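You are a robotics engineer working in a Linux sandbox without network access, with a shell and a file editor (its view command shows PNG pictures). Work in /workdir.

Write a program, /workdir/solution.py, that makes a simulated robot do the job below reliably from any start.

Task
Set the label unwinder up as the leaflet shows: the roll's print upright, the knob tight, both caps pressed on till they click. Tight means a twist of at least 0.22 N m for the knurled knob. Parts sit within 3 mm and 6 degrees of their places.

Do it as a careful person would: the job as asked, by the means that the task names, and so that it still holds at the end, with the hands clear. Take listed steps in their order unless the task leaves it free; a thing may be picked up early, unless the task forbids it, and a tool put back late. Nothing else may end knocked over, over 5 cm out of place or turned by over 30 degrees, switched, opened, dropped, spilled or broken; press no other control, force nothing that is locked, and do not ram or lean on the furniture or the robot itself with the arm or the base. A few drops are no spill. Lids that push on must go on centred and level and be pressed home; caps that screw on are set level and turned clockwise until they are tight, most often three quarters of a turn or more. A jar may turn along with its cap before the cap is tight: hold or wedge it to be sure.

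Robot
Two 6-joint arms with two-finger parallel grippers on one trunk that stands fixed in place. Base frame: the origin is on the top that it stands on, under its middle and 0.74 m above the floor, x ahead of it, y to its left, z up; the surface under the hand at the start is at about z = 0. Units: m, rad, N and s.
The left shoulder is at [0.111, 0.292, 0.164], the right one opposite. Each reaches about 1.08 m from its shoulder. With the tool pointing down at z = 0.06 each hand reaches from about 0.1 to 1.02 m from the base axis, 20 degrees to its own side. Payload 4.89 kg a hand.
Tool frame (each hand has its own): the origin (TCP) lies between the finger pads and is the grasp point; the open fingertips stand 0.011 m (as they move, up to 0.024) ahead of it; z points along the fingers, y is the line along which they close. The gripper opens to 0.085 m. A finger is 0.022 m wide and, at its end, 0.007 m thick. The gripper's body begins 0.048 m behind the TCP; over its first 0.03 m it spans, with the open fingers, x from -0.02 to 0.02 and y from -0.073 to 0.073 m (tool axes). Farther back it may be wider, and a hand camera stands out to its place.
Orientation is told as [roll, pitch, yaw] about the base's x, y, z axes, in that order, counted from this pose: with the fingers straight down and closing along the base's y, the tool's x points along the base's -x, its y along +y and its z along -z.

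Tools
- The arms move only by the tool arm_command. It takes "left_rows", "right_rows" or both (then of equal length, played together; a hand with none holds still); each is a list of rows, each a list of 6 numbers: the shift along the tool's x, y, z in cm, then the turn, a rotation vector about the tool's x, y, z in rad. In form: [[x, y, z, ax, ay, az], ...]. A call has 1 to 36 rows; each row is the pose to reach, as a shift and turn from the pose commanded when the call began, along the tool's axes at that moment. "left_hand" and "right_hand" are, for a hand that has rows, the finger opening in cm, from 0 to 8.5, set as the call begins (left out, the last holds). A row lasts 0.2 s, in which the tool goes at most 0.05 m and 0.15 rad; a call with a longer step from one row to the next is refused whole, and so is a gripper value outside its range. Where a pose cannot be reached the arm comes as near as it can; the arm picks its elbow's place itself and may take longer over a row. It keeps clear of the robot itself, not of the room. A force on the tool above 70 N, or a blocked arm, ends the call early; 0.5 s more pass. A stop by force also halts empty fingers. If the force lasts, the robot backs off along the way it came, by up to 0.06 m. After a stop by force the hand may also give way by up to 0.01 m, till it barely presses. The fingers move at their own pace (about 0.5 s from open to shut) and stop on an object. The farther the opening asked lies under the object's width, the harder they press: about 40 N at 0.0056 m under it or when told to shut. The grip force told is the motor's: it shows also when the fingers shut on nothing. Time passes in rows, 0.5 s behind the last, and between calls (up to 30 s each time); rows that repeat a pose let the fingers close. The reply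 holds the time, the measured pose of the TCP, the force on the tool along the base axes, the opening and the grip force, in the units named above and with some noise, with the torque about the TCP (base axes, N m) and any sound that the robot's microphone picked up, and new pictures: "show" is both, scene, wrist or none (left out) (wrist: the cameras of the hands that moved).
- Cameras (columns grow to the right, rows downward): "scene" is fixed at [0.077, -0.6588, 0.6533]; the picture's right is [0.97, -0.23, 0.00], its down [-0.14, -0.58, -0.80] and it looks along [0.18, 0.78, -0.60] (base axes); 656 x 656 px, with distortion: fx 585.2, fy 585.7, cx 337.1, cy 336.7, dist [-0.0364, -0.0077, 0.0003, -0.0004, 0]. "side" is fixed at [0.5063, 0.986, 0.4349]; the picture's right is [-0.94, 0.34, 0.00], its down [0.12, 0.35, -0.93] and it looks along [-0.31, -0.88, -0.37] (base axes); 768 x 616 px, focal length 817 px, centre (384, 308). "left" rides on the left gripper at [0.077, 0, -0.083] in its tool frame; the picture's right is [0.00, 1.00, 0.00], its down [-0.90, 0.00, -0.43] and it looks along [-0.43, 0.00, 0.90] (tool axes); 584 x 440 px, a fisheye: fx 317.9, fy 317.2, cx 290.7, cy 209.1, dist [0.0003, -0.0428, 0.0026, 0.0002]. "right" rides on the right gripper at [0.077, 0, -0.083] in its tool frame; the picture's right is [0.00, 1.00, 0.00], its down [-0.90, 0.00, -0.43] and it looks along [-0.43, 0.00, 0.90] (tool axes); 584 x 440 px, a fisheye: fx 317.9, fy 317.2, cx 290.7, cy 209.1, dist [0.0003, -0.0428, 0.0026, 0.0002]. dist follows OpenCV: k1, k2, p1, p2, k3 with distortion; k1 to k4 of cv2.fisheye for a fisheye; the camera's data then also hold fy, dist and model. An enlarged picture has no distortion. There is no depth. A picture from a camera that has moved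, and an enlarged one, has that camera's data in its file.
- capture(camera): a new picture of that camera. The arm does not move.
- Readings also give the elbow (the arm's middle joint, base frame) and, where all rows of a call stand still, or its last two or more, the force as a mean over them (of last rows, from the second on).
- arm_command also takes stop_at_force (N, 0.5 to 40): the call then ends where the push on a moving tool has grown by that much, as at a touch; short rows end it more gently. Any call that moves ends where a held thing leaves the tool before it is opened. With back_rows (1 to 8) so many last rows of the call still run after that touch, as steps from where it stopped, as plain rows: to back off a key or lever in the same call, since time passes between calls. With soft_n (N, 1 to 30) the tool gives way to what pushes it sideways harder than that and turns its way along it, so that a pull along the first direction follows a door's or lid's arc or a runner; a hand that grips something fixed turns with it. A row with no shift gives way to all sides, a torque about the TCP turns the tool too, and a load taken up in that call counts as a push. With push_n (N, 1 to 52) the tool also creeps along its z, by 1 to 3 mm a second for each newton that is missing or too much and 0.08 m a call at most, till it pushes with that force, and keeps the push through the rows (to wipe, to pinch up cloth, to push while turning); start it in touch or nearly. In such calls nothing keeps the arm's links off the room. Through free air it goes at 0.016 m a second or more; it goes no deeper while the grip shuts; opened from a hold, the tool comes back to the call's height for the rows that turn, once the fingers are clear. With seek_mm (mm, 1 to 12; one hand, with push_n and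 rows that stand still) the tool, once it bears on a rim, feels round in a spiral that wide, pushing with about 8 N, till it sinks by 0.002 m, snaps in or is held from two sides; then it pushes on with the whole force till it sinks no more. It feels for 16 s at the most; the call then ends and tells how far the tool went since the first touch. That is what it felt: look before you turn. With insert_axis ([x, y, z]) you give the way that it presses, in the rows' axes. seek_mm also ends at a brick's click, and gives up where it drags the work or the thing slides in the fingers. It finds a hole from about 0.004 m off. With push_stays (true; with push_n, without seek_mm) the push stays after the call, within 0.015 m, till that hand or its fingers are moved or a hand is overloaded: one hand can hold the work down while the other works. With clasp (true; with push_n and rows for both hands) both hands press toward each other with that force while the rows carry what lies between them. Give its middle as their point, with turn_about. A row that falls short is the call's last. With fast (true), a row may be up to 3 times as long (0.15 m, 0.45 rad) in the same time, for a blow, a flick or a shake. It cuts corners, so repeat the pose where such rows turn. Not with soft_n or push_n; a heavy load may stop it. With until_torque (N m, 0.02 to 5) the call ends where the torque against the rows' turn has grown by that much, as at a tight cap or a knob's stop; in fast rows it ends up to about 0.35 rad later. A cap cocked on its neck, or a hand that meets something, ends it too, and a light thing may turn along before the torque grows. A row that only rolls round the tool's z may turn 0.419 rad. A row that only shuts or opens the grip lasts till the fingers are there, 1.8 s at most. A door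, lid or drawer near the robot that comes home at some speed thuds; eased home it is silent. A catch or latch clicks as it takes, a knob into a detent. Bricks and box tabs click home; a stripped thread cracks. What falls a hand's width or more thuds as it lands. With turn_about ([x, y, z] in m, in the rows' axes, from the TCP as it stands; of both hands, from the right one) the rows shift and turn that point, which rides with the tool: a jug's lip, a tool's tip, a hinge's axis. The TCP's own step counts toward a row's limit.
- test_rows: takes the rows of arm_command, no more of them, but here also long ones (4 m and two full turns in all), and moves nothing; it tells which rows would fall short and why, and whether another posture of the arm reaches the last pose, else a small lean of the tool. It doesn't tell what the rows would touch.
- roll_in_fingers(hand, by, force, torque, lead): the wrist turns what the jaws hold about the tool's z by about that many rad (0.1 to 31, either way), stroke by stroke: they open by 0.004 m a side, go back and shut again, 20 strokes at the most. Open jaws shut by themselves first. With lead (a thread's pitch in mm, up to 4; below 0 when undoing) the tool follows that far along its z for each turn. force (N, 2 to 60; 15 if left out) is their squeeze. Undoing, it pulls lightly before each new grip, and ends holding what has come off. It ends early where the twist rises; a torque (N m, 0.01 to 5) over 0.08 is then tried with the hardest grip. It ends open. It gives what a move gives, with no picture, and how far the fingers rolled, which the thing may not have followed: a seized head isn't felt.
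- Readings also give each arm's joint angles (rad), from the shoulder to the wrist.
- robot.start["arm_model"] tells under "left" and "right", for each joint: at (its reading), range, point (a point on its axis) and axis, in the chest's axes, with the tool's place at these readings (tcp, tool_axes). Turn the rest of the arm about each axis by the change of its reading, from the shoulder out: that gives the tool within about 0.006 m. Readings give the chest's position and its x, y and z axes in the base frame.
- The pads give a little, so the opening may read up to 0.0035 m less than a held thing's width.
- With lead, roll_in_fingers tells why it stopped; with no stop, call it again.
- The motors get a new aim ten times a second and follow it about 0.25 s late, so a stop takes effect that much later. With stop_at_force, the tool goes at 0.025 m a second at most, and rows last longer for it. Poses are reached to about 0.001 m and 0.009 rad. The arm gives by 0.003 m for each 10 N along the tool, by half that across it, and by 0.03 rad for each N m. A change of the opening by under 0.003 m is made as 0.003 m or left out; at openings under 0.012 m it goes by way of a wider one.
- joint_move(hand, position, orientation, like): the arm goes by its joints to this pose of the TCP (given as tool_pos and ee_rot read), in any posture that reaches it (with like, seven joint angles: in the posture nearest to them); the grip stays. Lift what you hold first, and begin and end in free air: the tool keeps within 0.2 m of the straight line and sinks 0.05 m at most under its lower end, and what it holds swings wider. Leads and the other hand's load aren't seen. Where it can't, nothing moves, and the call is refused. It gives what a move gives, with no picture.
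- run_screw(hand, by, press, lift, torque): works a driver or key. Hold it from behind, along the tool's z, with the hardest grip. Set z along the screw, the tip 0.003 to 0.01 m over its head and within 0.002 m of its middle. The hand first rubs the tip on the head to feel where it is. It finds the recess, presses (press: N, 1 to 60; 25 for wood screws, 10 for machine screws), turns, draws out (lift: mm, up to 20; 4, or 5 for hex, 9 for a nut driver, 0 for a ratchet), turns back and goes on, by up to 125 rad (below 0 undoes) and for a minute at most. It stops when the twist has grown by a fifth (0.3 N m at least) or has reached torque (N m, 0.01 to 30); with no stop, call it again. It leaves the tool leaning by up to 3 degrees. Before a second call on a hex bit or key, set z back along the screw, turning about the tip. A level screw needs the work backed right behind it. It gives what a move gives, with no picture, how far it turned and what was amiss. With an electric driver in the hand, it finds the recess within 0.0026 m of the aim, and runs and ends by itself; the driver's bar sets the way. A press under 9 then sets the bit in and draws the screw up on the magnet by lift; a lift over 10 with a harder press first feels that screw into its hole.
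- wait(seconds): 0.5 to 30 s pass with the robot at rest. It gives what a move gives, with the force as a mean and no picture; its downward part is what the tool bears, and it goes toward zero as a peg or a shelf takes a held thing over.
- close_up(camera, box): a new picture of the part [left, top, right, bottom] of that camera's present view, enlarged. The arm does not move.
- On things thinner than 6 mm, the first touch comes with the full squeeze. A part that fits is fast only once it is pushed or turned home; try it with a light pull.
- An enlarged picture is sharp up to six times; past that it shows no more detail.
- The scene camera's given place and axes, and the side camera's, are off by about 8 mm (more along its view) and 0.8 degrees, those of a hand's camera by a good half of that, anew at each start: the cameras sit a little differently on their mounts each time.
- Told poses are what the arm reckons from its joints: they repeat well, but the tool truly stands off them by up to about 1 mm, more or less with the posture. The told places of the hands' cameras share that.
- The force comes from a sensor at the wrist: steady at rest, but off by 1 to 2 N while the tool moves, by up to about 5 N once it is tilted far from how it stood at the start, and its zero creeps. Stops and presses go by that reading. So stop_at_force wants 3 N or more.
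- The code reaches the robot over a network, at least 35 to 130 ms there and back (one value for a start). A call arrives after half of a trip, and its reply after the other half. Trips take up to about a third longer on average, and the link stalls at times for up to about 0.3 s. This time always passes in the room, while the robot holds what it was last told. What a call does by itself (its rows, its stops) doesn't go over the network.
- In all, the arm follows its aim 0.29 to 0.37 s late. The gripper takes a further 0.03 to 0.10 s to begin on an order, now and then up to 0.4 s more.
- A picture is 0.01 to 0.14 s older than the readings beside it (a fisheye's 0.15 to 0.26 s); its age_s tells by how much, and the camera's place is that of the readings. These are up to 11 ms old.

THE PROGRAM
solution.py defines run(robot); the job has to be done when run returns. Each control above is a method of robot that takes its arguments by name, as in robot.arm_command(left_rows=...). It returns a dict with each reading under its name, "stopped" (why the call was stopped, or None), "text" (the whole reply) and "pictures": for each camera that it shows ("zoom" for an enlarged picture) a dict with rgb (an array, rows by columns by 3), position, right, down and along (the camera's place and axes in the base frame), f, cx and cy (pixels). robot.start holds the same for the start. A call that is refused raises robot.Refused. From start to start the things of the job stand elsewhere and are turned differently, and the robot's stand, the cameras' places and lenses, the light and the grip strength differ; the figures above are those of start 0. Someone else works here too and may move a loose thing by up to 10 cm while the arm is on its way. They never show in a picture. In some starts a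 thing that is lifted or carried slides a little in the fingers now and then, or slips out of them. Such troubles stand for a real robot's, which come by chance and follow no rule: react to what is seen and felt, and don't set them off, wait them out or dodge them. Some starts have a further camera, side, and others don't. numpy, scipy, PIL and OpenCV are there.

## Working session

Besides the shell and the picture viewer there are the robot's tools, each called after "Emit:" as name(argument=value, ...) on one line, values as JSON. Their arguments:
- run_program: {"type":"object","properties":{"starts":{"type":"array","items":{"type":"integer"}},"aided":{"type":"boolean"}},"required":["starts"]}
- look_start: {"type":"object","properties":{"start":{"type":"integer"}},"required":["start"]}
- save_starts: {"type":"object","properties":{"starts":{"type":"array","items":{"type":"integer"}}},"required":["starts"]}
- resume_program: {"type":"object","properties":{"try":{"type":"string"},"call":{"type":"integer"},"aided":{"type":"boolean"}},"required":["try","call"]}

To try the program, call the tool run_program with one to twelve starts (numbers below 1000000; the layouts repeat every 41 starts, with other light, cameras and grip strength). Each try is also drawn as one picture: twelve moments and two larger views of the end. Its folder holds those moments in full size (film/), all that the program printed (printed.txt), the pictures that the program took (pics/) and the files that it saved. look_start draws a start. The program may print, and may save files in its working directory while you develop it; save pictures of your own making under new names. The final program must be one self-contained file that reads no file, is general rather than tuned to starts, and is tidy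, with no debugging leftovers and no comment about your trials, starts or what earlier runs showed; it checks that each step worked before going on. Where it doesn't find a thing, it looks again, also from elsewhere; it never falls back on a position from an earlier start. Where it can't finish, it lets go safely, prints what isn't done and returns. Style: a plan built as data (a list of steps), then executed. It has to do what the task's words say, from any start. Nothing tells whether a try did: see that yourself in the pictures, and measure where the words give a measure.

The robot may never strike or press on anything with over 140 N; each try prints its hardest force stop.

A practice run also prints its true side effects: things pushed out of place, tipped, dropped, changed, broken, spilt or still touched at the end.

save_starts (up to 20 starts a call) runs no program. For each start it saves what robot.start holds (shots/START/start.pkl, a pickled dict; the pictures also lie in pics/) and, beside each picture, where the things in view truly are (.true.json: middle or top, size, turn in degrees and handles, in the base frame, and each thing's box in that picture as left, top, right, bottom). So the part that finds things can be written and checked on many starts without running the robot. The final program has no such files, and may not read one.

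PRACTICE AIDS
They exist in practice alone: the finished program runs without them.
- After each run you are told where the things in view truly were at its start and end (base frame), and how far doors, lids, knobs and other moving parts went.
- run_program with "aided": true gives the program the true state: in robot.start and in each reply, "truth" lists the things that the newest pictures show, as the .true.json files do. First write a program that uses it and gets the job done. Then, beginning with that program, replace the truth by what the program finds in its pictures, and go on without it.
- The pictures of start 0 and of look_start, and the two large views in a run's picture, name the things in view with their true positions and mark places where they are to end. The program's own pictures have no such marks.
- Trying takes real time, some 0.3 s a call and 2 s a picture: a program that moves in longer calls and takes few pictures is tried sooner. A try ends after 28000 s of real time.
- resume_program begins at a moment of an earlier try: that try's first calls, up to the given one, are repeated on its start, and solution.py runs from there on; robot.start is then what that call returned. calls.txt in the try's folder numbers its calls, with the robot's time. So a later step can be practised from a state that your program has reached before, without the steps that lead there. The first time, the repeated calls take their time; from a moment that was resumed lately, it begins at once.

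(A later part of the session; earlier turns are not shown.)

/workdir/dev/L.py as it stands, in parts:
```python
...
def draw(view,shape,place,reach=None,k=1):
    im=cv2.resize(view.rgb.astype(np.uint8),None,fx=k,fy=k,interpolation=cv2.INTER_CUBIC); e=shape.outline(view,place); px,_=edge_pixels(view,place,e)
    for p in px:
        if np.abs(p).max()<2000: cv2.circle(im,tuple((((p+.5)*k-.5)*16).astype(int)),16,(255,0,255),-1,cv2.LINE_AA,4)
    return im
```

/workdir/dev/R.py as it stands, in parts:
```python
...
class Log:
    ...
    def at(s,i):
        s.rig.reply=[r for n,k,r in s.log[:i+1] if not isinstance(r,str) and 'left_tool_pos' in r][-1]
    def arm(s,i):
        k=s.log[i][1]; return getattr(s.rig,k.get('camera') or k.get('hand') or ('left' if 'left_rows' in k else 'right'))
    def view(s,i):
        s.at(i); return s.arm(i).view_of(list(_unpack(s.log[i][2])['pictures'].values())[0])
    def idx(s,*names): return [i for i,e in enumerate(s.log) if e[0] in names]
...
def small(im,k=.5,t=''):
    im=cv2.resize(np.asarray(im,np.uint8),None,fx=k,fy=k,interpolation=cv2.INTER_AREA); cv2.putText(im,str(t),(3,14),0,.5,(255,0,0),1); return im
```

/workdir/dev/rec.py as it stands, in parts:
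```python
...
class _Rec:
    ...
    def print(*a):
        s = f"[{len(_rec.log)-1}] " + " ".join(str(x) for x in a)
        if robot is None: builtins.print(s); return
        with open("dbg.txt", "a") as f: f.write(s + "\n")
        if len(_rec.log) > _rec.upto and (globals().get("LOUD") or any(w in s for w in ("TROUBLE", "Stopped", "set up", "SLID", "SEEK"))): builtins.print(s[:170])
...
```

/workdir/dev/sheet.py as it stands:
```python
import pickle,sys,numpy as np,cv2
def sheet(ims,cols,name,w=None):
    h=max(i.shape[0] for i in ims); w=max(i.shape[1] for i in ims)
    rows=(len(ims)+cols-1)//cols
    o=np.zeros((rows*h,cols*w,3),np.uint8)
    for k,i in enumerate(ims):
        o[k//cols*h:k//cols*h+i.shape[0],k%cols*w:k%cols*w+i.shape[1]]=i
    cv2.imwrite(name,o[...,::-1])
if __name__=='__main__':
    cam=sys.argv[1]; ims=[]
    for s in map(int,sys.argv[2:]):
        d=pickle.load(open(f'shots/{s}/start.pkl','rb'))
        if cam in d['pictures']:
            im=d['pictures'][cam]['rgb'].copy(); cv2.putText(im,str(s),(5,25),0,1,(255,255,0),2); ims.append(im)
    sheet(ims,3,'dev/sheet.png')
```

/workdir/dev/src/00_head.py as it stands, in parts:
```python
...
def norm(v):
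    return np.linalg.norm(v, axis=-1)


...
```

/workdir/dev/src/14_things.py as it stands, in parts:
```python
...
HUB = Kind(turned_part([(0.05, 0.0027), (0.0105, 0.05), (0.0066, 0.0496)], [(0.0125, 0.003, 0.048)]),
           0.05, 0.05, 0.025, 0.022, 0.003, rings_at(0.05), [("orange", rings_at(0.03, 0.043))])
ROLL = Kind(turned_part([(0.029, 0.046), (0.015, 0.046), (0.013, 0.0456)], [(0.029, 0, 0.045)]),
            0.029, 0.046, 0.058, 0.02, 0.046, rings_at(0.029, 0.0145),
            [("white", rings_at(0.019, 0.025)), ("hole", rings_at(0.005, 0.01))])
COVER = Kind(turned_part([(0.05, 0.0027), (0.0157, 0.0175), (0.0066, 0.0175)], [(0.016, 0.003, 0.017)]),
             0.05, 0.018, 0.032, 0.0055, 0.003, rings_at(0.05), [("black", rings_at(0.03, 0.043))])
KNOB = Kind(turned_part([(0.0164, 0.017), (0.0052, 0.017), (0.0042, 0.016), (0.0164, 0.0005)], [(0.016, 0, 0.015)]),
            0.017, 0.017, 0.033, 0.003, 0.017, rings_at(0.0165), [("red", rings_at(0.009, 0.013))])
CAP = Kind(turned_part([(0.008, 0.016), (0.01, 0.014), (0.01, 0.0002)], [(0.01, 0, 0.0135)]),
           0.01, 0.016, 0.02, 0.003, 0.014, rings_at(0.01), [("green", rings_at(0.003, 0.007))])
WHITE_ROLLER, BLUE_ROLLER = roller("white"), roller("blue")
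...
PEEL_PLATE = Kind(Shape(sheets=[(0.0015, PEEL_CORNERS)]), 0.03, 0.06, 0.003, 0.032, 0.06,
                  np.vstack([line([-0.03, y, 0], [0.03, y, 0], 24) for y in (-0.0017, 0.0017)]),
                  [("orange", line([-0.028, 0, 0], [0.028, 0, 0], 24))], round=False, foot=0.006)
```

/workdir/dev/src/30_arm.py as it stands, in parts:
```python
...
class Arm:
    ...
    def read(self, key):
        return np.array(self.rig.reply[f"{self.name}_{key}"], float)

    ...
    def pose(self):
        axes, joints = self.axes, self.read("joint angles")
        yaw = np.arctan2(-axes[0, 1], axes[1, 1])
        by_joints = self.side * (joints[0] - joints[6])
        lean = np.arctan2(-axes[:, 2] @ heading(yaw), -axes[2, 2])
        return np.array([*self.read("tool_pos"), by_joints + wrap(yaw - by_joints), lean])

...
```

```bash
cd /workdir/dev; cat src/50_hand.py src/60_steps.py src/90_run.py; cat rec.py R.py slides.py
```

```text
# ---------------------------------------------------------------- handling parts

HOVER = 0.085               # how far the hand stands off a part while it looks at it
SLACK = 0.02                # how much wider than a part the fingers open
LEANS = (0.0, 0.15, -0.15, 0.3, -0.3, 0.5, -0.5)
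YAWS = np.arange(24) * np.pi / 12


@dataclass
class Hold:
    """How a part sits in the fingers: its foot in the hand's axes, and its tilt against the hand's lean."""
    part: Part
    foot: np.ndarray
    tilt: float
    bias: np.ndarray = None     # by how much the first picture of it there differed

    @classmethod
    def of(cls, part, place, pose):
        return cls(part, (place[:3] - pose[:3]) @ hand_axes(pose), place[4] - pose[4])

    def place_at(self, pose):
        return np.array([*(pose[:3] + hand_axes(pose) @ self.foot), 0, pose[4] + self.tilt, pose[3]])

    def pose_for(self, arm, foot, yaw):
        """The pose that stands the part upright with its foot there."""
        pose = arm.pose_at(foot, yaw, -self.tilt)
        return shifted(pose, -hand_axes(pose) @ self.foot)

    @property
    def balls(self):
        return np.array([[*placed(self.place_at(np.zeros(5)), ball[:3]) * [-1, 1, -1], ball[3]]
                         for ball in self.part.kind.balls])


def grip_pose(arm, kind, place, yaw, lean):
    rise = kind.tips + 0.008 * np.cos(lean) + 0.011 * abs(np.sin(lean))
    return backed_off(arm.pose_at(place[:3] + rise * UP, yaw, lean), fingertip(kind.width) - 0.008)


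def yaws_for(kind, yaw):
    return YAWS if kind.round else np.array([yaw, yaw + np.pi])


def roomiest(arm, poses, kind, ignore):
    """Of these gripping poses, the one with the most room round its way in: its merit and itself."""
    ways = np.array([[backed_off(pose, distance) for distance in (0, HOVER / 2, HOVER)] for pose in poses])
    gaps = arm.clearance(ways.reshape(-1, 5), kind.width + SLACK, ignore=ignore, alone=True).reshape(-1, 3).min(1)
    turns = np.abs(ways[:, 0, 3] - arm.bearing(poses[0]) + 0.35 * arm.side)
    merits = np.minimum(gaps, 0.03) - 0.001 * turns
    return merits.max(), poses[merits.argmax()]


def holds(arm):
    return arm.read("grasp_force") > 10 and abs(arm.opening - arm.hold.part.kind.width) < 0.004


def measure(arm, kind, place, reach):
    """Where a standing part is, from an enlarged picture; None if it isn't within reach (m) of that place."""
    view = arm.look(kind.shape, place, reach + 0.003)
    place, _, met = fit(kind.shape, [view], place, [reach, reach, 0, 0, 0, 0 if kind.round else 20 * reach],
                        [reach, 0.002, 0.001, 0.0005])
    print("   measure", place[[0,1,5]], round(met,2))  #DBG
    return place if met > 0.4 else None


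@dataclass
class Step:
    """A step of the leaflet: a part goes onto its seat, from its foot at the mouth's height down to home."""
    part: Part
    seat: tuple
    mouth: float
    home: float
    fasten: object
    lean: float = 0.3           # how far the hand may lean for it


class Fitter:
    """Fetches parts and brings them to their seats."""

    def __init__(self, scene):
        self.scene, self.rig = scene, scene.rig
        self.arms = (self.rig.left, self.rig.right)

    def seat_pose(self, arm, hold, step):
        """The roomiest pose that holds the part at home on its seat: its merit and itself."""
        foot = placed(arm.plate, [*step.seat, step.home])
        poses = [hold.pose_for(arm, foot, yaw) for yaw in yaws_for(hold.part.kind, arm.plate[5] + np.pi / 2)]
        return roomiest(arm, poses, hold.part.kind, [step.seat])

    def finishes(self, arm, hold, step):
        return abs(hold.tilt) < step.lean + 0.03 and self.seat_pose(arm, hold, step)[0] > 0.003

    def grasps(self, step, place, leans=LEANS, room=0.003):
        """Ways to take the part from that place, the best first: (whether it gets to its seat so, arm, pose)."""
        part, options = step.part, []
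        for arm, lean in itertools.product(self.arms, leans):
            poses = [grip_pose(arm, part.kind, place, yaw, lean) for yaw in yaws_for(part.kind, place[5])]
            merit, pose = roomiest(arm, poses, part.kind, [part.name])
            if merit > -0.003:
                direct = merit > room and self.finishes(arm, Hold.of(part, place, pose), step)
                options.append((direct, merit - 0.08 * abs(lean) - 0.012 * arm.resting, arm, pose))
        options.sort(key=lambda option: option[:2], reverse=True)
        return [(direct, arm, pose) for direct, _, arm, pose in options]

    def hover(self, step):
        """Brings a hand over the part; gives the arm and the gripping pose."""
        for _, arm, pose in self.grasps(step, step.part.place):
            arm.grip(step.part.kind.width + SLACK)
            try:
                arm.go(backed_off(pose, HOVER), onward=[pose])
            except NoWay:
                continue
            return arm, pose
        raise Trouble(f"no hand gets at the {step.part.name}")

    def straddle(self, step):
        """Puts open fingers round the part, wherever it is by now; gives the arm and the part's place."""
        part, kind = step.part, step.part.kind
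        for _ in range(6):
            if part.place is None:
                self.scene.search(part)
            expected = part.place
            arm, pose = self.hover(step)
            print(part.name, arm.name, pose)  #DBG
            if part not in self.scene.update([arm.snap()]):
                self.scene.put(part, None)
            elif norm(part.place[:2] - expected[:2]) < 0.012:
                place = measure(arm, kind, part.place, 0.004)
                if place is None:
                    continue
                place[5] = pose[3] + (0 if kind.round else wrap(2 * (place[5] - pose[3])) / 2)
                pose = grip_pose(arm, kind, place, place[5], pose[4])
                arm.move(backed_off(pose, HOVER))
                if not arm.probe(pose, 5) and norm(arm.pose[:3] - pose[:3]) < 0.003:
                    close = measure(arm, kind, place, 0.003)
                    if close is not None:
                        return arm, close
                arm.move(backed_off(arm.pose, norm(backed_off(pose, HOVER)[:3] - arm.pose[:3])))
        raise Trouble(f"the fingers do not get round the {part.name}")

    def pick(self, step):
        """Takes the part and lifts it; gives the arm that holds it."""
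        part, kind = step.part, step.part.kind
        arm, place = self.straddle(step)
        arm.grip(kind.width - 0.008)
        print("   closed", arm.opening, arm.read("grasp_force"))  #DBG
        arm.hold = Hold.of(part, place, arm.pose)
        arm.hold.foot[1] = 0
        part.loose = False
        self.scene.put(part, None)
        self.check_hold(arm)
        arm.move(backed_off(arm.pose, TRAVEL_FLOOR / np.cos(arm.pose[4]) + 0.005))
        return arm

    def check_hold(self, arm):
        """Makes sure that the part is in the fingers, and notes how it sits there by now."""
        hold, kind = arm.hold, arm.hold.part.kind
        if not holds(arm):
            raise Trouble(f"the {hold.part.name} is not in the fingers")
        expected = hold.place_at(arm.pose)
        view = arm.look(kind.shape, expected, 0.012)
        fits = [fit(kind.shape, [view], expected - [0, 0, sunk, 0, 0, 0], [0.004, 0.002, 0.004, 0, 0.08, 0],
                    [0.003, 0.002, 0.001, 0.0005]) for sunk in (0, 0.004, 0.008)]
        place, _, met = max(fits, key=lambda entry: entry[2])
        seen = Hold.of(hold.part, place, arm.pose)
        change = np.r_[seen.foot - hold.foot, seen.tilt - hold.tilt]
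        if hold.bias is None:
            hold.bias = change
        change = change - hold.bias
        print("   hold", change * 1000, round(met, 2), "SLID" if norm(change * [1, 0, 1, 0.05]) > 0.0015 else "")  #DBG
        if met > 0.4 and norm(change * [1, 0, 1, 0.05]) > 0.0015:
            hold.foot, hold.tilt = hold.foot + change[:3] * [1, 0, 1], hold.tilt + change[3]

    def free_spots(self, kind, near):
        """Points of bare table with room for such a part, the nearest first."""
        spots = np.array([[x, self.scene.plate[1] + y, 0] for x in np.arange(0.12, 0.5, 0.025)
                          for y in np.arange(-0.3, 0.301, 0.025)])
        balls = np.insert(spots + 0.005 * UP, 3, kind.radius, axis=1)[:, None]
        spots = spots[self.rig.room.gap(balls) > 0.025]
        return spots[np.argsort(norm(spots - near))]

    def set_down(self, arm, step):
        """Stands the held part on the table, at a place from which a hand can bring it to its seat."""
        hold, part = arm.hold, step.part
        for spot in self.free_spots(part.kind, arm.pose[:3]):
            merit, pose = roomiest(arm, [hold.pose_for(arm, spot, yaw) for yaw in YAWS], part.kind, [])
            if merit < 0.008 or not any(direct for direct, *_ in self.grasps(step, placing(*spot), [0.0], 0.015)):
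                continue
            try:
                arm.go(backed_off(pose, HOVER / np.cos(pose[4])), onward=[pose])
            except NoWay:
                continue
            self.check_hold(arm)
            pose = hold.pose_for(arm, spot, pose[3])
            arm.probe(backed_off(pose, -0.004), 5)
            print("   set down", hold.place_at(arm.pose))  #DBG
            if hold.place_at(arm.pose)[2] < 0.003:
                place = self.let_go(arm)
                part.loose = True
                self.scene.put(part, placing(*place[:2]))
                return
            arm.move(backed_off(pose, HOVER / np.cos(pose[4])))
        raise Trouble(f"there is no room to put the {part.name} down")

    def fetch(self, step):
        """Gets the part into a hand that can bring it to its seat; gives that arm."""
        for _ in range(3):
            arm = self.pick(step)
            if self.finishes(arm, arm.hold, step):
                return arm
            self.set_down(arm, step)
        raise Trouble(f"no hand brings the {step.part.name} to its seat")

    def present(self, arm, step):
        """Carries the held part to just over its seat's mouth; gives the pose at home."""
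        _, home = self.seat_pose(arm, arm.hold, step)
        arm.go(shifted(home, (max(step.mouth + 0.02, TRAVEL_FLOOR + 0.005) - step.home) * UP), onward=[home])
        self.check_hold(arm)
        home = arm.hold.pose_for(arm, placed(arm.plate, [*step.seat, step.home]), home[3])
        arm.move(shifted(home, (step.mouth + 0.008 - step.home) * UP))
        return home

    def let_go(self, arm):
        """Opens the fingers and draws them clear; gives the place where the part was left."""
        kind, place = arm.hold.part.kind, arm.hold.place_at(arm.pose)
        arm.grip(kind.width + 0.014)
        arm.hold = None
        arm.move(backed_off(arm.pose, max(0.05, 0.15 - arm.pose[2])))
        return place

    def confirm(self, arm, step):
        """Checks by sight that the part sits at its seat, and notes it there."""
        kind = step.part.kind
        seat = placing(*placed(arm.plate, [*step.seat, step.home]), arm.plate[5] + np.pi / 2)
        place, _, met = fit(kind.shape, [arm.look(kind.shape, seat, 0.008)], seat,
                            [0.001, 0.001, 0.003, 0.02, 0.02, 0], [0.002, 0.001, 0.0005])
        print("   confirm", (place - seat) * 1000, round(met, 2))  #DBG
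        if met < 0.3 or norm(place[:3] - seat[:3]) > 0.004:
            raise Trouble(f"the {step.part.name} does not show at its seat")
        self.rig.room.add(step.seat, seat, kind.body)

    def recover(self, step):
        """Gets the hands empty and up after a mishap, with the part loose on the table."""
        for arm in self.arms:
            if arm.hold and holds(arm):
                arm.move(shifted(arm.pose, max(0.11 - arm.hold.place_at(arm.pose)[2], 0) * UP))
                self.set_down(arm, step)
            elif not arm.resting:
                arm.hold = None
                arm.move(backed_off(arm.pose, max(0.17 - arm.pose[2], 0)))
                arm.grip(FULL_OPEN)
                arm.snap()  #DBG
        step.part.loose = True


# ---------------------------------------------------------------- fastening

THREAD_PITCH = 1.25         # mm
KNOB_TORQUE = 0.35          # N m, well over the 0.22 that counts as tight


def short_of(arm, height):
    """How far the held part's foot is above that height."""
    return arm.hold.place_at(arm.pose)[2] - height


def down_in_tool(arm):
    return (-UP @ arm.axes).tolist()


def lower(fitter, arm, height, slack, force):
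    """Lowers the held part till it bears within slack of that height, feeling for the way in if need be."""
    for _ in range(4):
        touched = arm.probe(shifted(arm.pose, -(short_of(arm, height) + 0.004) * UP), force)
        print("   lower", touched, round(short_of(arm, height) * 1000, 1), arm.rig.reply.get("heard"))  #DBG
        if not holds(arm) or not touched or short_of(arm, height) > slack:
            fitter.check_hold(arm)
        if short_of(arm, height) < -0.003:
            break
        if touched and short_of(arm, height) < slack:
            return
        if touched:
            arm.command([arm.pose] * 3, push_n=force + 2, seek_mm=4, insert_axis=down_in_tool(arm))
            print("   SEEK", round(short_of(arm, height) * 1000, 1), arm.rig.reply["text"].split("\n")[-12:][:0], {k: v for k, v in arm.rig.reply.items() if not k.startswith(("left_", "right_", "text", "pic", "truth", "chest"))})  #DBG
    raise Trouble(f"the {arm.hold.part.name} does not go on")


def slide_on(fitter, arm, step):
    lower(fitter, arm, step.home, 0.0018, 8)


def press_on(fitter, arm, step):
    """Presses a cap on till it clicks."""
    arm.rig.sounds.clear()
    lower(fitter, arm, step.home, 0.005, 12)
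    for force in (20, 35):
        if "snap" in arm.rig.sounds:
            break
        arm.command([arm.pose] * 5, push_n=force, insert_axis=down_in_tool(arm))
    if "snap" not in arm.rig.sounds:
        raise Trouble(f"the {step.part.name} does not click")


def screw_on(fitter, arm, step):
    """Sets the knob on its thread and turns it till it is tight."""
    lower(fitter, arm, step.mouth - 0.003, 0.0018, 5)
    for _ in range(3):
        reply = arm.rig.call("roll_in_fingers", hand=arm.name, by=28, force=20, torque=KNOB_TORQUE, lead=THREAD_PITCH)
        print("   roll", reply["fingers rolled"], reply["stopped"], round(short_of(arm, step.home) * 1000, 1))  #DBG
        if reply["stopped"]:
            break
    arm.grip(step.part.kind.width - 0.008)
    before = arm.pose
    twisted = arm.command([before - [0, 0, 0, 0.02 * row, 0] for row in range(1, 11)], until_torque=KNOB_TORQUE)
    print("   twist", twisted["stopped"], (arm.pose - before)[3], arm.read("wrist_torque"))  #DBG
    if "torque" not in (twisted["stopped"] or "") or abs(short_of(arm, step.home)) > 0.003:
        raise Trouble(f"the {step.part.name} does not come tight")


# ---------------------------------------------------------------- the job

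PLAN = [
    # part, its kind, its seat, its foot's height at the seat's mouth and at home, how it goes on, most lean
    ("hub flange", HUB, SPINDLE, SPINDLE_TOP, COLLAR_TOP, slide_on, 0.3),
    ("label roll", ROLL, SPINDLE, SPINDLE_TOP, 0.019, slide_on, 0.3),
    ("cover flange", COVER, SPINDLE, SPINDLE_TOP, 0.066, slide_on, 0.3),
    ("knob", KNOB, SPINDLE, SPINDLE_TOP, 0.084, screw_on, 0.0),
    ("white roller", WHITE_ROLLER, WHITE_PIN, PIN_TOP, COLLAR_TOP, slide_on, 0.3),
    ("blue roller", BLUE_ROLLER, BLUE_PIN, PIN_TOP, COLLAR_TOP, slide_on, 0.3),
    ("white roller's cap", CAP, WHITE_PIN, PIN_TOP, 0.0665, press_on, 0.15),
    ("blue roller's cap", CAP, BLUE_PIN, PIN_TOP, 0.0665, press_on, 0.15),
    ("peel plate", PEEL_PLATE, SLOT, SLOT_TOP, PLATE_TOP, slide_on, 0.5),
]
ATTEMPTS = 4


def carry_out(fitter, step):
    for attempt in range(ATTEMPTS):
        try:
            arm = fitter.fetch(step)
            fitter.present(arm, step)
            step.fasten(fitter, arm, step)
            fitter.let_go(arm)
            fitter.confirm(arm, step)
            return
        except Trouble as trouble:
            print(f"TROUBLE {trouble}")
            fitter.recover(step)
            if "not to be seen" in str(trouble): break  #DBG
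    raise Trouble(f"the {step.part.name} could not be fitted")


def run(robot):
    rig = Rig(robot)
    steps = [Step(Part(name, kind), *rest) for name, kind, *rest in PLAN]
    scene = Scene(rig, [step.part for step in steps])
    fitter = Fitter(scene)
    try:
        scene.survey()
        while steps:
            carry_out(fitter, steps[0])
            steps.pop(0)
        rig.left.retire()
        rig.right.retire()
        print("The label unwinder is set up.")
    except Trouble as trouble:
        print(f"Stopped: {trouble}. Not done: {', '.join(step.part.name for step in steps)}.")

# ---- dev only
import pickle, os, time, traceback, builtins
np.set_printoptions(suppress=True, linewidth=200, precision=4)
def _pack(r):
    r = dict(r)
    if r.get("pictures"):
        r["pictures"] = {k: {**v, "rgb": cv2.imencode(".png", np.asarray(v["rgb"]), [16, 1])[1]} for k, v in r["pictures"].items()}
    return r
def _unpack(r):
    r = dict(r)
    if r.get("pictures"):
        r["pictures"] = {k: {**v, "rgb": cv2.imdecode(v["rgb"], 1)} for k, v in r["pictures"].items()}
    return r
class _Done(BaseException): pass
class _Rec:
    def __init__(self, robot, replay=None, upto=None):
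        self.robot, self.Refused = robot, (robot.Refused if robot else type("Refused", (Exception,), {}))
        self.old = pickle.load(open(replay, "rb")) if replay else None
        self.upto = (upto if upto is not None else len(self.old) - 1) if replay else 0
        self.start = _unpack(self.old[0][2]) if replay else robot.start
        self.log = [("start", {}, _pack(self.start))]
    def __getattr__(self, name):
        def call(**kw):
            n = len(self.log)
            if n <= self.upto:
                oname, okw, r = self.old[n]
                if oname != name:
                    print("REPLAY MISMATCH", n, oname, name); raise _Done()
                self.log.append(self.old[n])
                if isinstance(r, str): raise self.Refused(r)
                return _unpack(r)
            if self.robot is None: raise _Done()
            try: r = getattr(self.robot, name)(**kw)
            except self.Refused as e:
                self.log.append((name, kw, str(e))); raise
            self.log.append((name, kw, _pack(r)))
            return r
        return call
_run = run
def run(robot, replay=globals().get("REPLAY"), upto=globals().get("UPTO")):
    global _rec, print
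    _rec = _Rec(robot, replay, upto)
    def print(*a):
        s = f"[{len(_rec.log)-1}] " + " ".join(str(x) for x in a)
        if robot is None: builtins.print(s); return
        with open("dbg.txt", "a") as f: f.write(s + "\n")
        if len(_rec.log) > _rec.upto and (globals().get("LOUD") or any(w in s for w in ("TROUBLE", "Stopped", "set up", "SLID", "SEEK"))): builtins.print(s[:170])
    try: _run(_rec)
    except _Done: pass
    except Exception: builtins.print(traceback.format_exc()[-1500:])
    finally:
        if robot is not None: pickle.dump(_rec.log, open("log.pkl", "wb"))
from L import *
exec(open('/workdir/dev/rec.py').read().split('_run = run')[0].replace('import pickle, os, time,','import pickle, os,'))
class Log:
    def __init__(s,run):
        s.dir=sorted(glob.glob(f'/workdir/runs/{run}'))[-1]; s.log=pickle.load(open(s.dir+'/log.pkl','rb'))
        class FR: start=_unpack(s.log[0][2])
        s.rig=Rig(FR)
        import re,os
        for l in (open(s.dir+'/dbg.txt') if os.path.exists(s.dir+'/dbg.txt') else []):
            if 'CAL' in l:
                A=getattr(s.rig,l.split()[2]); v=[np.array(x.split(),float) for x in re.findall(r'\[([-\d. e+]+)\]',l)]
                A.plate=placing(v[1][0],v[1][1],0,v[1][2]); A.mount=v[2]
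    def at(s,i):
        s.rig.reply=[r for n,k,r in s.log[:i+1] if not isinstance(r,str) and 'left_tool_pos' in r][-1]
    def arm(s,i):
        k=s.log[i][1]; return getattr(s.rig,k.get('camera') or k.get('hand') or ('left' if 'left_rows' in k else 'right'))
    def view(s,i):
        s.at(i); return s.arm(i).view_of(list(_unpack(s.log[i][2])['pictures'].values())[0])
    def idx(s,*names): return [i for i,e in enumerate(s.log) if e[0] in names]
    def truth(s,i,name): return [t for t in s.log[i][2].get('truth',[]) if name in t['name']]
def small(im,k=.5,t=''):
    im=cv2.resize(np.asarray(im,np.uint8),None,fx=k,fy=k,interpolation=cv2.INTER_AREA); cv2.putText(im,str(t),(3,14),0,.5,(255,0,0),1); return im
from R import *
import sys
# prints changes of the true pose of the held thing in the hand frame
for run in sys.argv[1:]:
    G=Log(run); last=None; print('==',G.dir[-14:])
    for i,(n,k,r) in enumerate(G.log):
        if isinstance(r,str) or 'left_tool_pos' not in r or i==0 or i>600: continue
        G.at(i); A=G.arm(i); P=A.pose
        if A.read('grasp_force')<10 or n=='roll_in_fingers' or A.opening<.001:
            if last is not None and 'left the tool' in str(r['stopped']): print(i,'LEFT',last[0],'tcp',P[:3],[(t['centre'],t['tilt']) for t in r['truth'] if t['name']==last[0]],r.get('heard'))
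            last=None; continue
        T=[t for t in r['truth'] if norm(np.array(t['centre'])-P[:3])<.05 and min(abs(np.array(t['size'][:2])-A.opening).min(),abs(A.opening-.0245) if 'hub' in t['name'] else 1,abs(A.opening-.032) if 'cover' in t['name'] else 1)<.004]
        if not T: continue
        t=min(T,key=lambda t:norm(np.array(t['centre'])-P[:3])); d=(np.array(t['centre'])-P[:3])@hand_axes(P)*1000
        if last is None: last=(t['name'],d,t['tilt'],d)
        if norm(d-last[1])>1.6 or abs(t['tilt']-last[2])>2:
            print(i,t['name'],'total',(d-last[3]).round(1),'tilt',t['tilt'],'z',P[2].round(3),'rows',len(k.get(A.name+'_rows',[])),[x for x in k if 'rows' not in x],str(r['stopped'])[25:60],r.get('heard','')); last=(t['name'],d,t['tilt'],last[3])
```

View /workdir/start0/pics/000_scene.png

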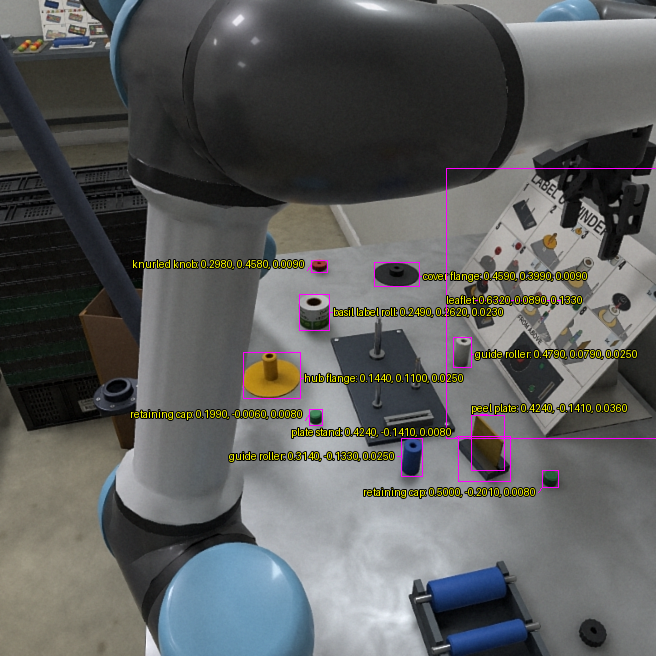

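```bash
cd /workdir; ls runs; ls runs/016_start4 | head; cat dev/L.py; cat runs/016_start4/dbg.txt | head -120 | cut -c1-170
```

```text
003_start0
004_start0
005_start0
006_start0
007_start0
008_start0
008_start1
008_start11
008_start12
008_start15
008_start2
008_start22
008_start3
008_start4
008_start8
009_start0
010_start0
011_start0
012_start0
013_start0
014_start0
015_start0
016_start1
016_start2
016_start3
016_start4
016_start5
016_start6
calls.txt
dbg.txt
film
film.png
log.pkl
pics
printed.txt
solution.py
import sys,glob,json,time,pickle; sys.path.insert(0,'/workdir/dev')
from scipy.optimize import least_squares
from cam import loadpic, things, start
from sheet import sheet
for f in sorted(glob.glob('/workdir/dev/src/[0-8]*.py')): exec(compile(open(f).read(),f,'exec'))
np.set_printoptions(suppress=True,linewidth=200,precision=4)
def draw(view,shape,place,reach=None,k=1):
    im=cv2.resize(view.rgb.astype(np.uint8),None,fx=k,fy=k,interpolation=cv2.INTER_CUBIC); e=shape.outline(view,place); px,_=edge_pixels(view,place,e)
    for p in px:
        if np.abs(p).max()<2000: cv2.circle(im,tuple((((p+.5)*k-.5)*16).astype(int)),16,(255,0,255),-1,cv2.LINE_AA,4)
    return im
[54] CAL left 4 [ 0.3354  0.1544 -1.5728] [ 0.0017  0.0029 -0.0019  0.0018 -0.0034  0.0004] 0.73
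[72] CAL right 4 [ 0.3347  0.1558 -1.5703] [ 0.0017 -0.0038  0.0054 -0.0015  0.004   0.0012] 0.61
[75] hub flange right [0.2055 0.3631 0.0455 0.5236 0.    ]
[77]    measure [0.2042 0.3681 0.    ] 0.86
[80]    measure [0.205  0.3686 0.5236] 0.8
[81]    closed 0.0237 27.0
[82]    hold [0. 0. 0. 0.] 0.94 
[86]    hold [-0.1857 -0.2081 -0.5311  1.7738] 0.9 
[88]    lower True 0.2 None
[91]    confirm [-0.0315 -0.1097 -0.0238 -0.0484  1.9553  0.    ] 0.67
[98] label roll left [ 0.1873  0.5253  0.0412  3.6652 -0.3   ]
[100]    measure [0.1861 0.5237 0.    ] 0.96
[103]    measure [0.1864 0.5237 3.6652] 0.76
[104]    closed 0.0572 27.5
[105]    hold [0. 0. 0. 0.] 0.83 
[110]    hold [-0.3436  0.359  -0.2545  1.8653] 0.8 
[112]    lower True 0.2 None
[115]    confirm [ 0.5609  0.379   0.2937 -2.4929  1.9098  0.    ] 0.93
[118] cover flange left [0.4365 0.3652 0.0284 0.2618 0.    ]
[120]    measure [0.4385 0.3649 0.    ] 0.8
[123]    measure [0.4386 0.3653 0.2618] 0.82
[124]    closed 0.0316 26.9
[125]    hold [0. 0. 0. 0.] 0.76 
[129]    hold [ 0.0929 -0.8131 -0.0836  0.7299] 0.82 
[131]    lower True 13.4 None
[132]    hold [-0.2709 -0.4769  0.3103  0.3763] 0.81 
[133]    SEEK -0.0 [] {'stopped': 'stopped in row 3 (left hand): it sank and bears again, or is held from two sides; the commanded pose is now the measured one', 'time': 
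[134]    lower True -0.1 None
[137]    confirm [-0.71   -0.0127  0.171  -4.7145 -5.9844  0.    ] 0.86
[140] knob left [0.3167 0.4505 0.0258 0.5236 0.    ]
[142]    measure [0.3185 0.4524 0.    ] 0.84
[145]    measure [0.3179 0.4524 0.5236] 0.88
[146]    closed 0.0335 27.7
[147]    hold [0. 0. 0. 0.] 0.94 
[151]    hold [  0.6762   0.0292  -8.7155 -94.4739] 0.89 SLID
[153]    lower False -4.5 None
[154]    hold [  0.0897  -0.397   -6.4504 112.6653] 0.88 SLID
[154] TROUBLE the knob does not go on
[158]    hold [-1.2843 -0.1714  0.9259 19.0718] 0.79 SLID
[159]    set down [ 0.4697  0.2308 -0.004   0.      0.0043  0.0021]
[164] knob left [ 0.4697  0.2308  0.0258 -0.2618  0.    ]
[166]    measure [0.4713 0.232  0.    ] 0.88
[169]    measure [ 0.4713  0.2322 -0.2618] 0.89
[170]    closed 0.0345 27.5
[171]    hold [0. 0. 0. 0.] 0.93 
[175]    hold [   3.9424    0.1995   -0.9509 -128.7468] 0.86 SLID
[177]    lower True 0.6 None
[178]    roll 18.326 None 4.6
[179]    roll 15.708 None 1.0
[180]    roll 6.318 the twist at the wrist rose to the torque asked for -0.7
[182]    twist stopped in row 3 (left hand): the torque grew by the amount asked; the commanded pose is now the measured one -0.009601169267761889 [-0.1  -0.06 -0.01]
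[185]    confirm [  0.2036   0.28    -0.2641 -13.5437 -22.103    0.    ] 0.92
[188] white roller left [ 0.2025  0.1376  0.0434 -0.7854  0.    ]
[190]    measure [0.2032 0.1401 0.    ] 0.97
[193]    measure [ 0.203   0.1404 -0.7854] 0.99
[194]    closed 0.0252 27.3
[195]    hold [0. 0. 0. 0.] 0.95 
[199]    hold [ 0.2557  0.4698 -5.1343 -2.5745] 0.98 SLID
[201]    lower True -0.2 None
[204]    confirm [ 0.0702 -0.4538  0.4202 -4.0508  1.0963  0.    ] 0.98
[207] blue roller left [ 0.375  -0.0589  0.0434  0.5236  0.    ]
[209]    measure [ 0.3771 -0.0591  0.    ] 0.99
[212]    measure [ 0.3773 -0.059   0.5236] 0.92
[213]    closed 0.0256 27.0
[214]    hold [0. 0. 0. 0.] 0.98 
[218]    hold [-0.2541 -0.2713 -0.3684 -0.1681] 0.98 
[220]    lower True -0.4 None
[223]    confirm [-0.1473  0.5828  0.5612 -5.6145 -2.0005  0.    ] 0.98
[226] white roller's cap left [ 0.3662 -0.1113  0.0267 -0.2618  0.    ]
[228]    measure [ 0.3661 -0.1107  0.    ] 0.99
[231]    measure [ 0.3662 -0.1103 -0.2618] 0.94
[232]    closed 0.0196 27.2
[233]    hold [0. 0. 0. 0.] 0.96 
[237]    hold [ 0.1335 -0.0986 -0.0824 -1.1513] 1.0 
[239]    lower False -0.4 snap
[240]    hold [ 0.1965  0.2093  0.115  -2.7038] 0.97 
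[241]    lower False -0.5 None
[242]    hold [ 0.2137  0.3186  0.1618 -4.9142] 0.96 
[243]    lower False -2.1 None
[244]    hold [-0.4393  0.0082  1.9068  9.0049] 1.0 SLID
[245]    lower True -0.3 None
[248]    confirm [-0.1301  0.5553  0.9388 -4.5704 -0.2037  0.    ] 0.99
[251] blue roller's cap left [ 0.5355 -0.0852  0.0267 -0.5236  0.    ]
[253]    measure [ 0.5412 -0.0845  0.    ] 1.0
[256]    measure [ 0.5412 -0.0843 -0.5236] 0.99
[257]    closed 0.02 28.0
[258]    hold [0. 0. 0. 0.] 0.98 
[262]    hold [ 0.2669 -0.0248 -0.2204 -1.0415] 0.96 
[264]    lower True -0.5 snap
[267]    confirm [-0.0028  0.633   1.0627 -4.5048 -3.8248  0.    ] 1.0
[270] peel plate left [ 0.445  -0.0475  0.0619 -2.1016  0.    ]
[272]    measure [ 0.4495 -0.0413  1.0292] 0.83
[275]    measure [ 0.449  -0.0419 -2.1136] 0.85
[276]    closed 0.0029 22.8
[277]    hold [0. 0. 0. 0.] 0.82 
[278] TROUBLE the left arm was stopped on its way: stopped in row 6 (left hand): the held thing left the tool; the commanded pose is now the measured one
[282]    hold [  2.4694  -0.7726  -0.76   -33.1488] 0.74 SLID
[283]    set down [ 0.4467 -0.0452  0.0344  0.     -0.0171 -0.525 ]
[287]    hold [ 1.5044 -0.5806 -2.664  -0.4125] 0.61 SLID
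[288]    set down [ 0.4703 -0.0442 -0.0032  0.      0.0064 -0.525 ]
[293] peel plate left [ 0.4703 -0.0442  0.0559  0.      0.    ]
[297] peel plate left [ 0.4448 -0.0474  0.0619 -2.1016  0.    ]
[299]    measure [ 0.4461 -0.0471  1.0211] 0.85
[302]    measure [ 0.4464 -0.0473 -2.1205] 0.99
[303]    closed 0.0029 23.7
[304]    hold [0. 0. 0. 0.] 0.88 
[305] TROUBLE the left arm was stopped on its way: stopped in row 7 (left hand): the held thing left the tool; the commanded pose is now the measured one
[309]    hold [  0.8802  -0.7454  -7.9219 -16.6127] 0.75 SLID
[310]    set down [ 0.446  -0.0445  0.0268  0.     -0.0056 -0.518 ]
[314]    hold [-0.9338 -0.5615  0.4971 15.7513] 0.64 
[315]    set down [ 0.4458 -0.0699  0.0266  0.      0.0014 -0.5289]
[319]    hold [ 0.8075 -0.725  -4.9351  2.7265] 0.76 SLID
[320]    set down [ 0.4721 -0.0453  0.0211  0.     -0.0029 -0.525 ]
[324]    hold [-0.515  -0.4694 -6.7134 -9.7706] 0.76 SLID
[325]    set down [ 0.4197 -0.044  -0.004   0.     -0.0027 -0.5169]
[330] peel plate left [ 0.4197 -0.044   0.0559  0.      0.    ]
[372] peel plate right [ 0.4485 -0.0516  0.0619  1.04    0.    ]
[374]    measure [ 0.4526 -0.0479  1.0215] 0.68
[377]    measure [ 0.4526 -0.0476  1.0208] 0.7
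[378]    closed 0.0029 23.5
```

```bash
cd /workdir/dev; cat > t.py <<'E'
from R import *
G=Log('016_start4')
for i in list(range(274,281))+list(range(301,307))+list(range(376,392)):
    if i>=len(G.log): break
    n,k,r=G.log[i]
    if isinstance(r,str) or 'left_tool_pos' not in r: print(i,n); continue
    G.at(i); A=G.arm(i)
    print(i,n,len(k.get(A.name+'_rows',[])),k.get(A.name+'_hand'),A.pose.round(4),'w',A.opening,A.read('grasp_force'),A.read('contact_force'),str(r.get('stopped'))[:50],r.get('heard'),[(t['centre'],t['tilt'],t.get('turn')) for t in r['truth'] if 'peel' in t['name'] or 'stand' in t['name']])
print(G.log[278][1]); print(G.log[278][2]['truth'][0])
E
python3 t.py; sed -n 120,140p ../runs/016_start4/dbg.txt | cut -c1-150
```

```text
274 arm_command 19 None [ 0.4501 -0.0407  0.0618 -2.117  -0.002 ] w 0.0231 0.1 [-0.5 -0.6  0. ] None None [([0.446, -0.046, 0.036], 0, None), ([0.446, -0.046, 0.008], 0, None)]
275 close_up
276 arm_command 2 0.0 [ 0.4501 -0.0407  0.0619 -2.117  -0.002 ] w 0.0029 22.8 [-0.6  0.1  0.1] None None [([0.446, -0.046, 0.036], 0, None), ([0.446, -0.046, 0.008], 0, None)]
277 close_up
278 arm_command 7 None [ 0.4498 -0.0411  0.1426 -2.117   0.005 ] w 0.0 21.3 [-0.1 -0.2 -0.3] stopped in row 6 (left hand): the held thing left  None [([0.446, -0.047, 0.036], 0, None), ([0.446, -0.046, 0.008], 0, None)]
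279 arm_command 4 None [ 0.4496 -0.0413  0.1659 -2.117   0.005 ] w 0.0 21.5 [ 0.3  0.2 -0.7] None None [([0.446, -0.047, 0.036], 0, None), ([0.446, -0.046, 0.008], 0, None)]
280 test_rows
301 arm_command 18 None [ 0.4455 -0.0462  0.0621 -2.119   0.007 ] w 0.0227 0.0 [0.5 0.2 0.2] None None [([0.446, -0.047, 0.036], 0, None), ([0.446, -0.046, 0.008], 0, None)]
302 close_up
303 arm_command 2 0.0 [ 0.4457 -0.0463  0.0622 -2.119   0.007 ] w 0.0029 23.7 [1.4 0.2 0.1] None None [([0.445, -0.046, 0.036], 0, None), ([0.446, -0.046, 0.008], 0, None)]
304 close_up
305 arm_command 7 None [ 0.4451 -0.0463  0.1475 -2.119   0.002 ] w 0.0 22.8 [-0.4  0.5 -0.9] stopped in row 7 (left hand): the held thing left  None [([0.449, -0.047, 0.036], 8, None), ([0.446, -0.046, 0.008], 0, None)]
306 arm_command 4 None [ 0.4453 -0.0464  0.166  -2.119   0.001 ] w 0.0 22.5 [-0.7  0.5  0. ] None None [([0.449, -0.047, 0.036], 8, None), ([0.446, -0.046, 0.008], 0, None)]
376 arm_command 19 None [ 0.4521 -0.0481  0.0616  1.019   0.002 ] w 0.0227 0.1 [0.1 0.2 1.6] None None [([0.449, -0.047, 0.036], 8, None), ([0.446, -0.046, 0.008], 0, None)]
377 close_up
378 arm_command 2 0.0 [ 0.4522 -0.0481  0.0617  1.019   0.004 ] w 0.0029 23.5 [-0.4  0.1  1.5] None None [([0.452, -0.049, 0.036], 0, None), ([0.452, -0.05, 0.008], 0, None)]
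379 close_up
380 arm_command 7 None [ 0.4518 -0.0477  0.1464  1.019   0.002 ] w 0.0029 22.8 [ 0.3  0.2 -0.2] None None [([0.452, -0.048, 0.121], 0, None), ([0.452, -0.05, 0.008], 0, None)]
381 test_rows
382 arm_command 12 None [0.3337 0.0441 0.14   0.004  0.002 ] w 0.0029 22.8 [0.8 0.2 0. ] None None [([0.334, 0.044, 0.115], 0, None), ([0.452, -0.05, 0.008], 0, None)]
383 close_up
384 arm_command 6 None [ 0.3347  0.0432  0.0894 -0.005   0.007 ] w 0.0029 23.1 [ 0.6 -0.4  0.9] None None [([0.335, 0.043, 0.064], 0, None), ([0.452, -0.05, 0.008], 0, None)]
385 arm_command 7 None [ 0.335   0.0432  0.0657 -0.005   0.005 ] w 0.0029 23.8 [ 0.1 -0.3  2.1] stopped in row 7 (right hand): the force on the to None [([0.335, 0.043, 0.04], 0, None), ([0.452, -0.05, 0.008], 0, None)]
386 arm_command 2 1.7000000000000002 [ 0.335   0.0432  0.0656 -0.005   0.005 ] w 0.0168 0.2 [-0.1 -0.1  1.7] None None [([0.335, 0.043, 0.04], 0, None), ([0.452, -0.05, 0.008], 0, None)]
387 arm_command 7 None [ 0.3355  0.0436  0.1502 -0.005   0.009 ] w 0.0168 0.0 [ 0.1 -0.1  0.6] None None [([0.335, 0.043, 0.04], 0, None), ([0.452, -0.05, 0.008], 0, None)]
388 close_up
389 test_rows
390 arm_command 18 None [ 0.365  -0.3251  0.4996  0.3    -0.003 ] w 0.0168 0.0 [0.6 0.1 0.5] None None [([0.335, 0.043, 0.04], 0, None)]
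391 test_rows
{'left_rows': [[1.8054150487736895e-15, 3.1405875869354723e-15, -0.676137636365757, 2.481644782563347e-19, 3.2265820686581524e-19, 1.2370365667258381e-16], [-3.214473197548491e-16, -1.256873041791026e-16, -2.3181861818254554, 2.481644782563347e-19, 3.2265820686581524e-19, 1.2370365667258381e-16], [1.0651480332131947e-15, 9.303024855155033e-16, -4.250008000013334, 2.481644782563347e-19, 3.2265820686581524e-19, 1.2370365667258381e-16], [1.8560447673920365e-15, 2.3460534169298517e-15, -6.181829818201213, 2.481644782563347e-19, 3.2265820686581524e-19, 1.2370365667258381e-16], [-2.7376256343714444e-16, -9.197132544163708e-16, -7.8238783636609135, 2.481644782563347e-19, 3.2265820686581524e-19, 1.2370365667258381e-16], [1.533919821279384e-15, 2.2210437391085525e-15, -8.500016000026669, 2.481644782563347e-19, 3.2265820686581524e-19, 1.2370365667258381e-16], [1.533919821279384e-15, 2.2210437391085525e-15, -8.500016000026669, 2.481644782563347e-19, 3.2265820686581524e-19, 1.2370365667258381e-16]]}
{'name': 'hub flange', 'centre': [0.336, 0.22, 0.041], 'size': [0.1, 0.1, 0.05], 'yaw': -180.0, 'tilt': 0, 'foot_top_z': [0.016, 0.066]}
[378]    closed 0.0029 23.5
[379]    hold [0. 0. 0. 0.] 0.75 
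[383]    hold [0.107  0.0782 0.0427 2.2337] 0.76 
[385]    lower True -0.0 None
[388]    confirm [  1.325    0.226    1.0441   1.9811 -15.3384   0.    ] 0.86
[392] The label unwinder is set up.
```

```bash
cd /workdir/dev; cat > H.py <<'E'
from R import *
KINDS={'hub':HUB,'roll ':ROLL,'cover':COVER,'knob':KNOB,'guide':WHITE_ROLLER,'cap':CAP,'peel':PEEL_PLATE}
def kind_of(name):
    for k,v in KINDS.items():
        if k in name+' ' : return k.strip(),v
    return None,None
def held_views(run):
    """yield (G,i,view,arm,kindname,kind,true place, first)"""
    G=Log(run); prev=None
    for i in G.idx('close_up'):
        if i>600: break
        G.at(i); A=G.arm(i); P=A.pose
        if A.read('grasp_force')<10 or A.opening<.001: prev=None; continue
        T=[t for t in G.log[i][2]['truth'] if kind_of(t['name'])[1] and norm(np.array(t['centre'])-P[:3])<.05 and abs(kind_of(t['name'])[1].width-A.opening)<.004]
        if not T: continue
        t=min(T,key=lambda t:norm(np.array(t['centre'])-P[:3])); kn,K=kind_of(t['name'])
        place=np.array([*t['centre'][:2],t['centre'][2]-K.height/2,0,0,P[3]])
        yield G,i,G.view(i),A,kn,K,place,t,prev!=t['name']
        prev=t['name']
E
cat > t.py <<'E'
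from H import *
ims={}
for run in ['016_start1','016_start3','016_start5']:
    for G,i,v,A,kn,K,place,t,first in held_views(run):
        if not first and (run,kn) not in ims:
            im=draw(v,K.shape,place); k=300/max(im.shape[:2]); ims[run,kn]=small(im,k,f'{run[-1]} {i} {kn}')
print(len(ims))
L=[ims[k] for k in sorted(ims,key=lambda k:k[::-1])]
sheet(L,'/workdir/dev/o.png',6)
E
cat sheet.py; python3 t.py
```

```text
import pickle,sys,numpy as np,cv2
def sheet(ims,cols,name,w=None):
    h=max(i.shape[0] for i in ims); w=max(i.shape[1] for i in ims)
    rows=(len(ims)+cols-1)//cols
    o=np.zeros((rows*h,cols*w,3),np.uint8)
    for k,i in enumerate(ims):
        o[k//cols*h:k//cols*h+i.shape[0],k%cols*w:k%cols*w+i.shape[1]]=i
    cv2.imwrite(name,o[...,::-1])
if __name__=='__main__':
    cam=sys.argv[1]; ims=[]
    for s in map(int,sys.argv[2:]):
        d=pickle.load(open(f'shots/{s}/start.pkl','rb'))
        if cam in d['pictures']:
            im=d['pictures'][cam]['rgb'].copy(); cv2.putText(im,str(s),(5,25),0,1,(255,255,0),2); ims.append(im)
    sheet(ims,3,'dev/sheet.png')
0Traceback (most recent call last):
  File "/workdir/dev/t.py", line 9, in <module>
    sheet(L,'/workdir/dev/o.png',6)
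    ~~~~~^^^^^^^^^^^^^^^^^^^^^^^^^^
  File "/workdir/dev/sheet.py", line 3, in sheet
    h=max(i.shape[0] for i in ims); w=max(i.shape[1] for i in ims)
ValueError: max() iterable argument is empty
```

```bash
cd /workdir/dev; cat > t.py <<'E'
from H import *
G=Log('016_start1')
for i in G.idx('close_up')[8:14]:
    print(i, G.log[i][2].keys(), [(t['name'],t['centre']) for t in G.log[i][2].get('truth',[])][:12])
E
python3 t.py | cut -c1-500
```

```text
(no output)
```

```bash
cd /workdir/dev; cat > t.py <<'E'
from H import *
for r in ['016_start1','016_start2','016_start3','016_start4','016_start5','016_start6']:
    G=Log(r); print(r,len(G.log),len(G.idx('close_up')))
    print(open(G.dir+'/printed.txt').read()[-400:])
G=Log('016_start4')
for i in G.idx('close_up')[8:11]:
    print(i, G.log[i][2].keys(), [(t['name'],t['centre']) for t in G.log[i][2].get('truth',[])][:12])
E
python3 t.py | cut -c1-300
```

```text
016_start1 55 4
[54] Stopped: the left camera does not show the base plate clearly. Not done: hub flange, label roll, cover flange, knob, white roller, blue roller, white roller's cap, b

016_start2 1339 260
51.779 ] 0.54 SLID
[936]    hold [ 1.6422 -0.1377 -3.9268 -9.3437] 0.57 SLID
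[941]    hold [  2.0645  -0.3286  -4.3976 -20.3302] 0.52 SLID
[946]    hold [ 1.784  -0.2718 -5.0201 -7.874 ] 0.61 SLID
[951]    hold [ 0.9208 -0.3648 -3.9298 -0.9793] 0.73 SLID
[956]    hold [  1.178   -0.4813  -1.0003 -50.6461] 0.77 SLID
[1338] Stopped: there is no room to put the peel plate down. Not done: peel plate.

016_start3 56 4
[55] Stopped: the left camera does not show the base plate clearly. Not done: hub flange, label roll, cover flange, knob, white roller, blue roller, white roller's cap, b

016_start4 393 75
5806 -2.664  -0.4125] 0.61 SLID
[305] TROUBLE the left arm was stopped on its way: stopped in row 7 (left hand): the held thing left the tool; the commanded pose is now the measured one
[309]    hold [  0.8802  -0.7454  -7.9219 -16.6127] 0.75 SLID
[319]    hold [ 0.8075 -0.725  -4.9351  2.7265] 0.76 SLID
[324]    hold [-0.515  -0.4694 -6.7134 -9.7706] 0.76 SLID
[392] The label unwinder is set up.

016_start5 56 4
[55] Stopped: the left camera does not show the base plate clearly. Not done: hub flange, label roll, cover flange, knob, white roller, blue roller, white roller's cap, b

016_start6 282 58
e blue roller's cap does not go on
[245]    hold [   4.8608    0.4882   -2.1797 -135.4188] 0.74 SLID
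[271]    hold [  -0.1491   -0.425     2.1107 -183.7643] 0.94 SLID
[277]    hold [ -2.1868  -0.7242   3.5679 -92.1138] 0.78 SLID
[281] Stopped: the left arm was stopped on its way: stopped in row 5 (left hand): the held thing left the tool; the commanded pose is now the measured one. Not done: blue

77 dict_keys(['stopped', 'text', '3.34 times; it has an f, cx and cy of its own', 'truth', 'pictures']) [('hub flange', [0.205, 0.367, 0.025]), ('basil label roll', [0.185, 0.523, 0.023]), ('cover flange', [0.438, 0.365, 0.009]), ('guide roller', [0.377, -0.059, 0.025]), ('guide roller', [0.203, 0.1
80 dict_keys(['stopped', 'text', '2.06 times; it has an f, cx and cy of its own', 'truth', 'pictures']) [('hub flange', [0.205, 0.367, 0.025]), ('basil label roll', [0.185, 0.523, 0.023]), ('cover flange', [0.438, 0.365, 0.009]), ('guide roller', [0.377, -0.059, 0.025]), ('guide roller', [0.203, 0.1
82 dict_keys(['stopped', 'text', '1.80 times; it has an f, cx and cy of its own', 'truth', 'pictures']) [('hub flange', [0.204, 0.368, 0.025]), ('basil label roll', [0.185, 0.523, 0.023]), ('cover flange', [0.438, 0.365, 0.009]), ('guide roller', [0.377, -0.059, 0.025]), ('guide roller', [0.203, 0.1
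```

```bash
cd /workdir/dev; cat > t.py <<'E'
from H import *
ims={}
for run in ['016_start2','016_start4','016_start6']:
    for G,i,v,A,kn,K,place,t,first in held_views(run):
        if not first and (run,kn) not in ims:
            im=draw(v,K.shape,place); k=280/max(im.shape[:2]); ims[run,kn]=small(im,k,f'{run[-1]} {i} {kn}')
print(len(ims))
L=[ims[k] for k in sorted(ims,key=lambda k:k[::-1])]
sheet(L,6,'/workdir/dev/o.png')
E
python3 t.py
```

```text
20
```

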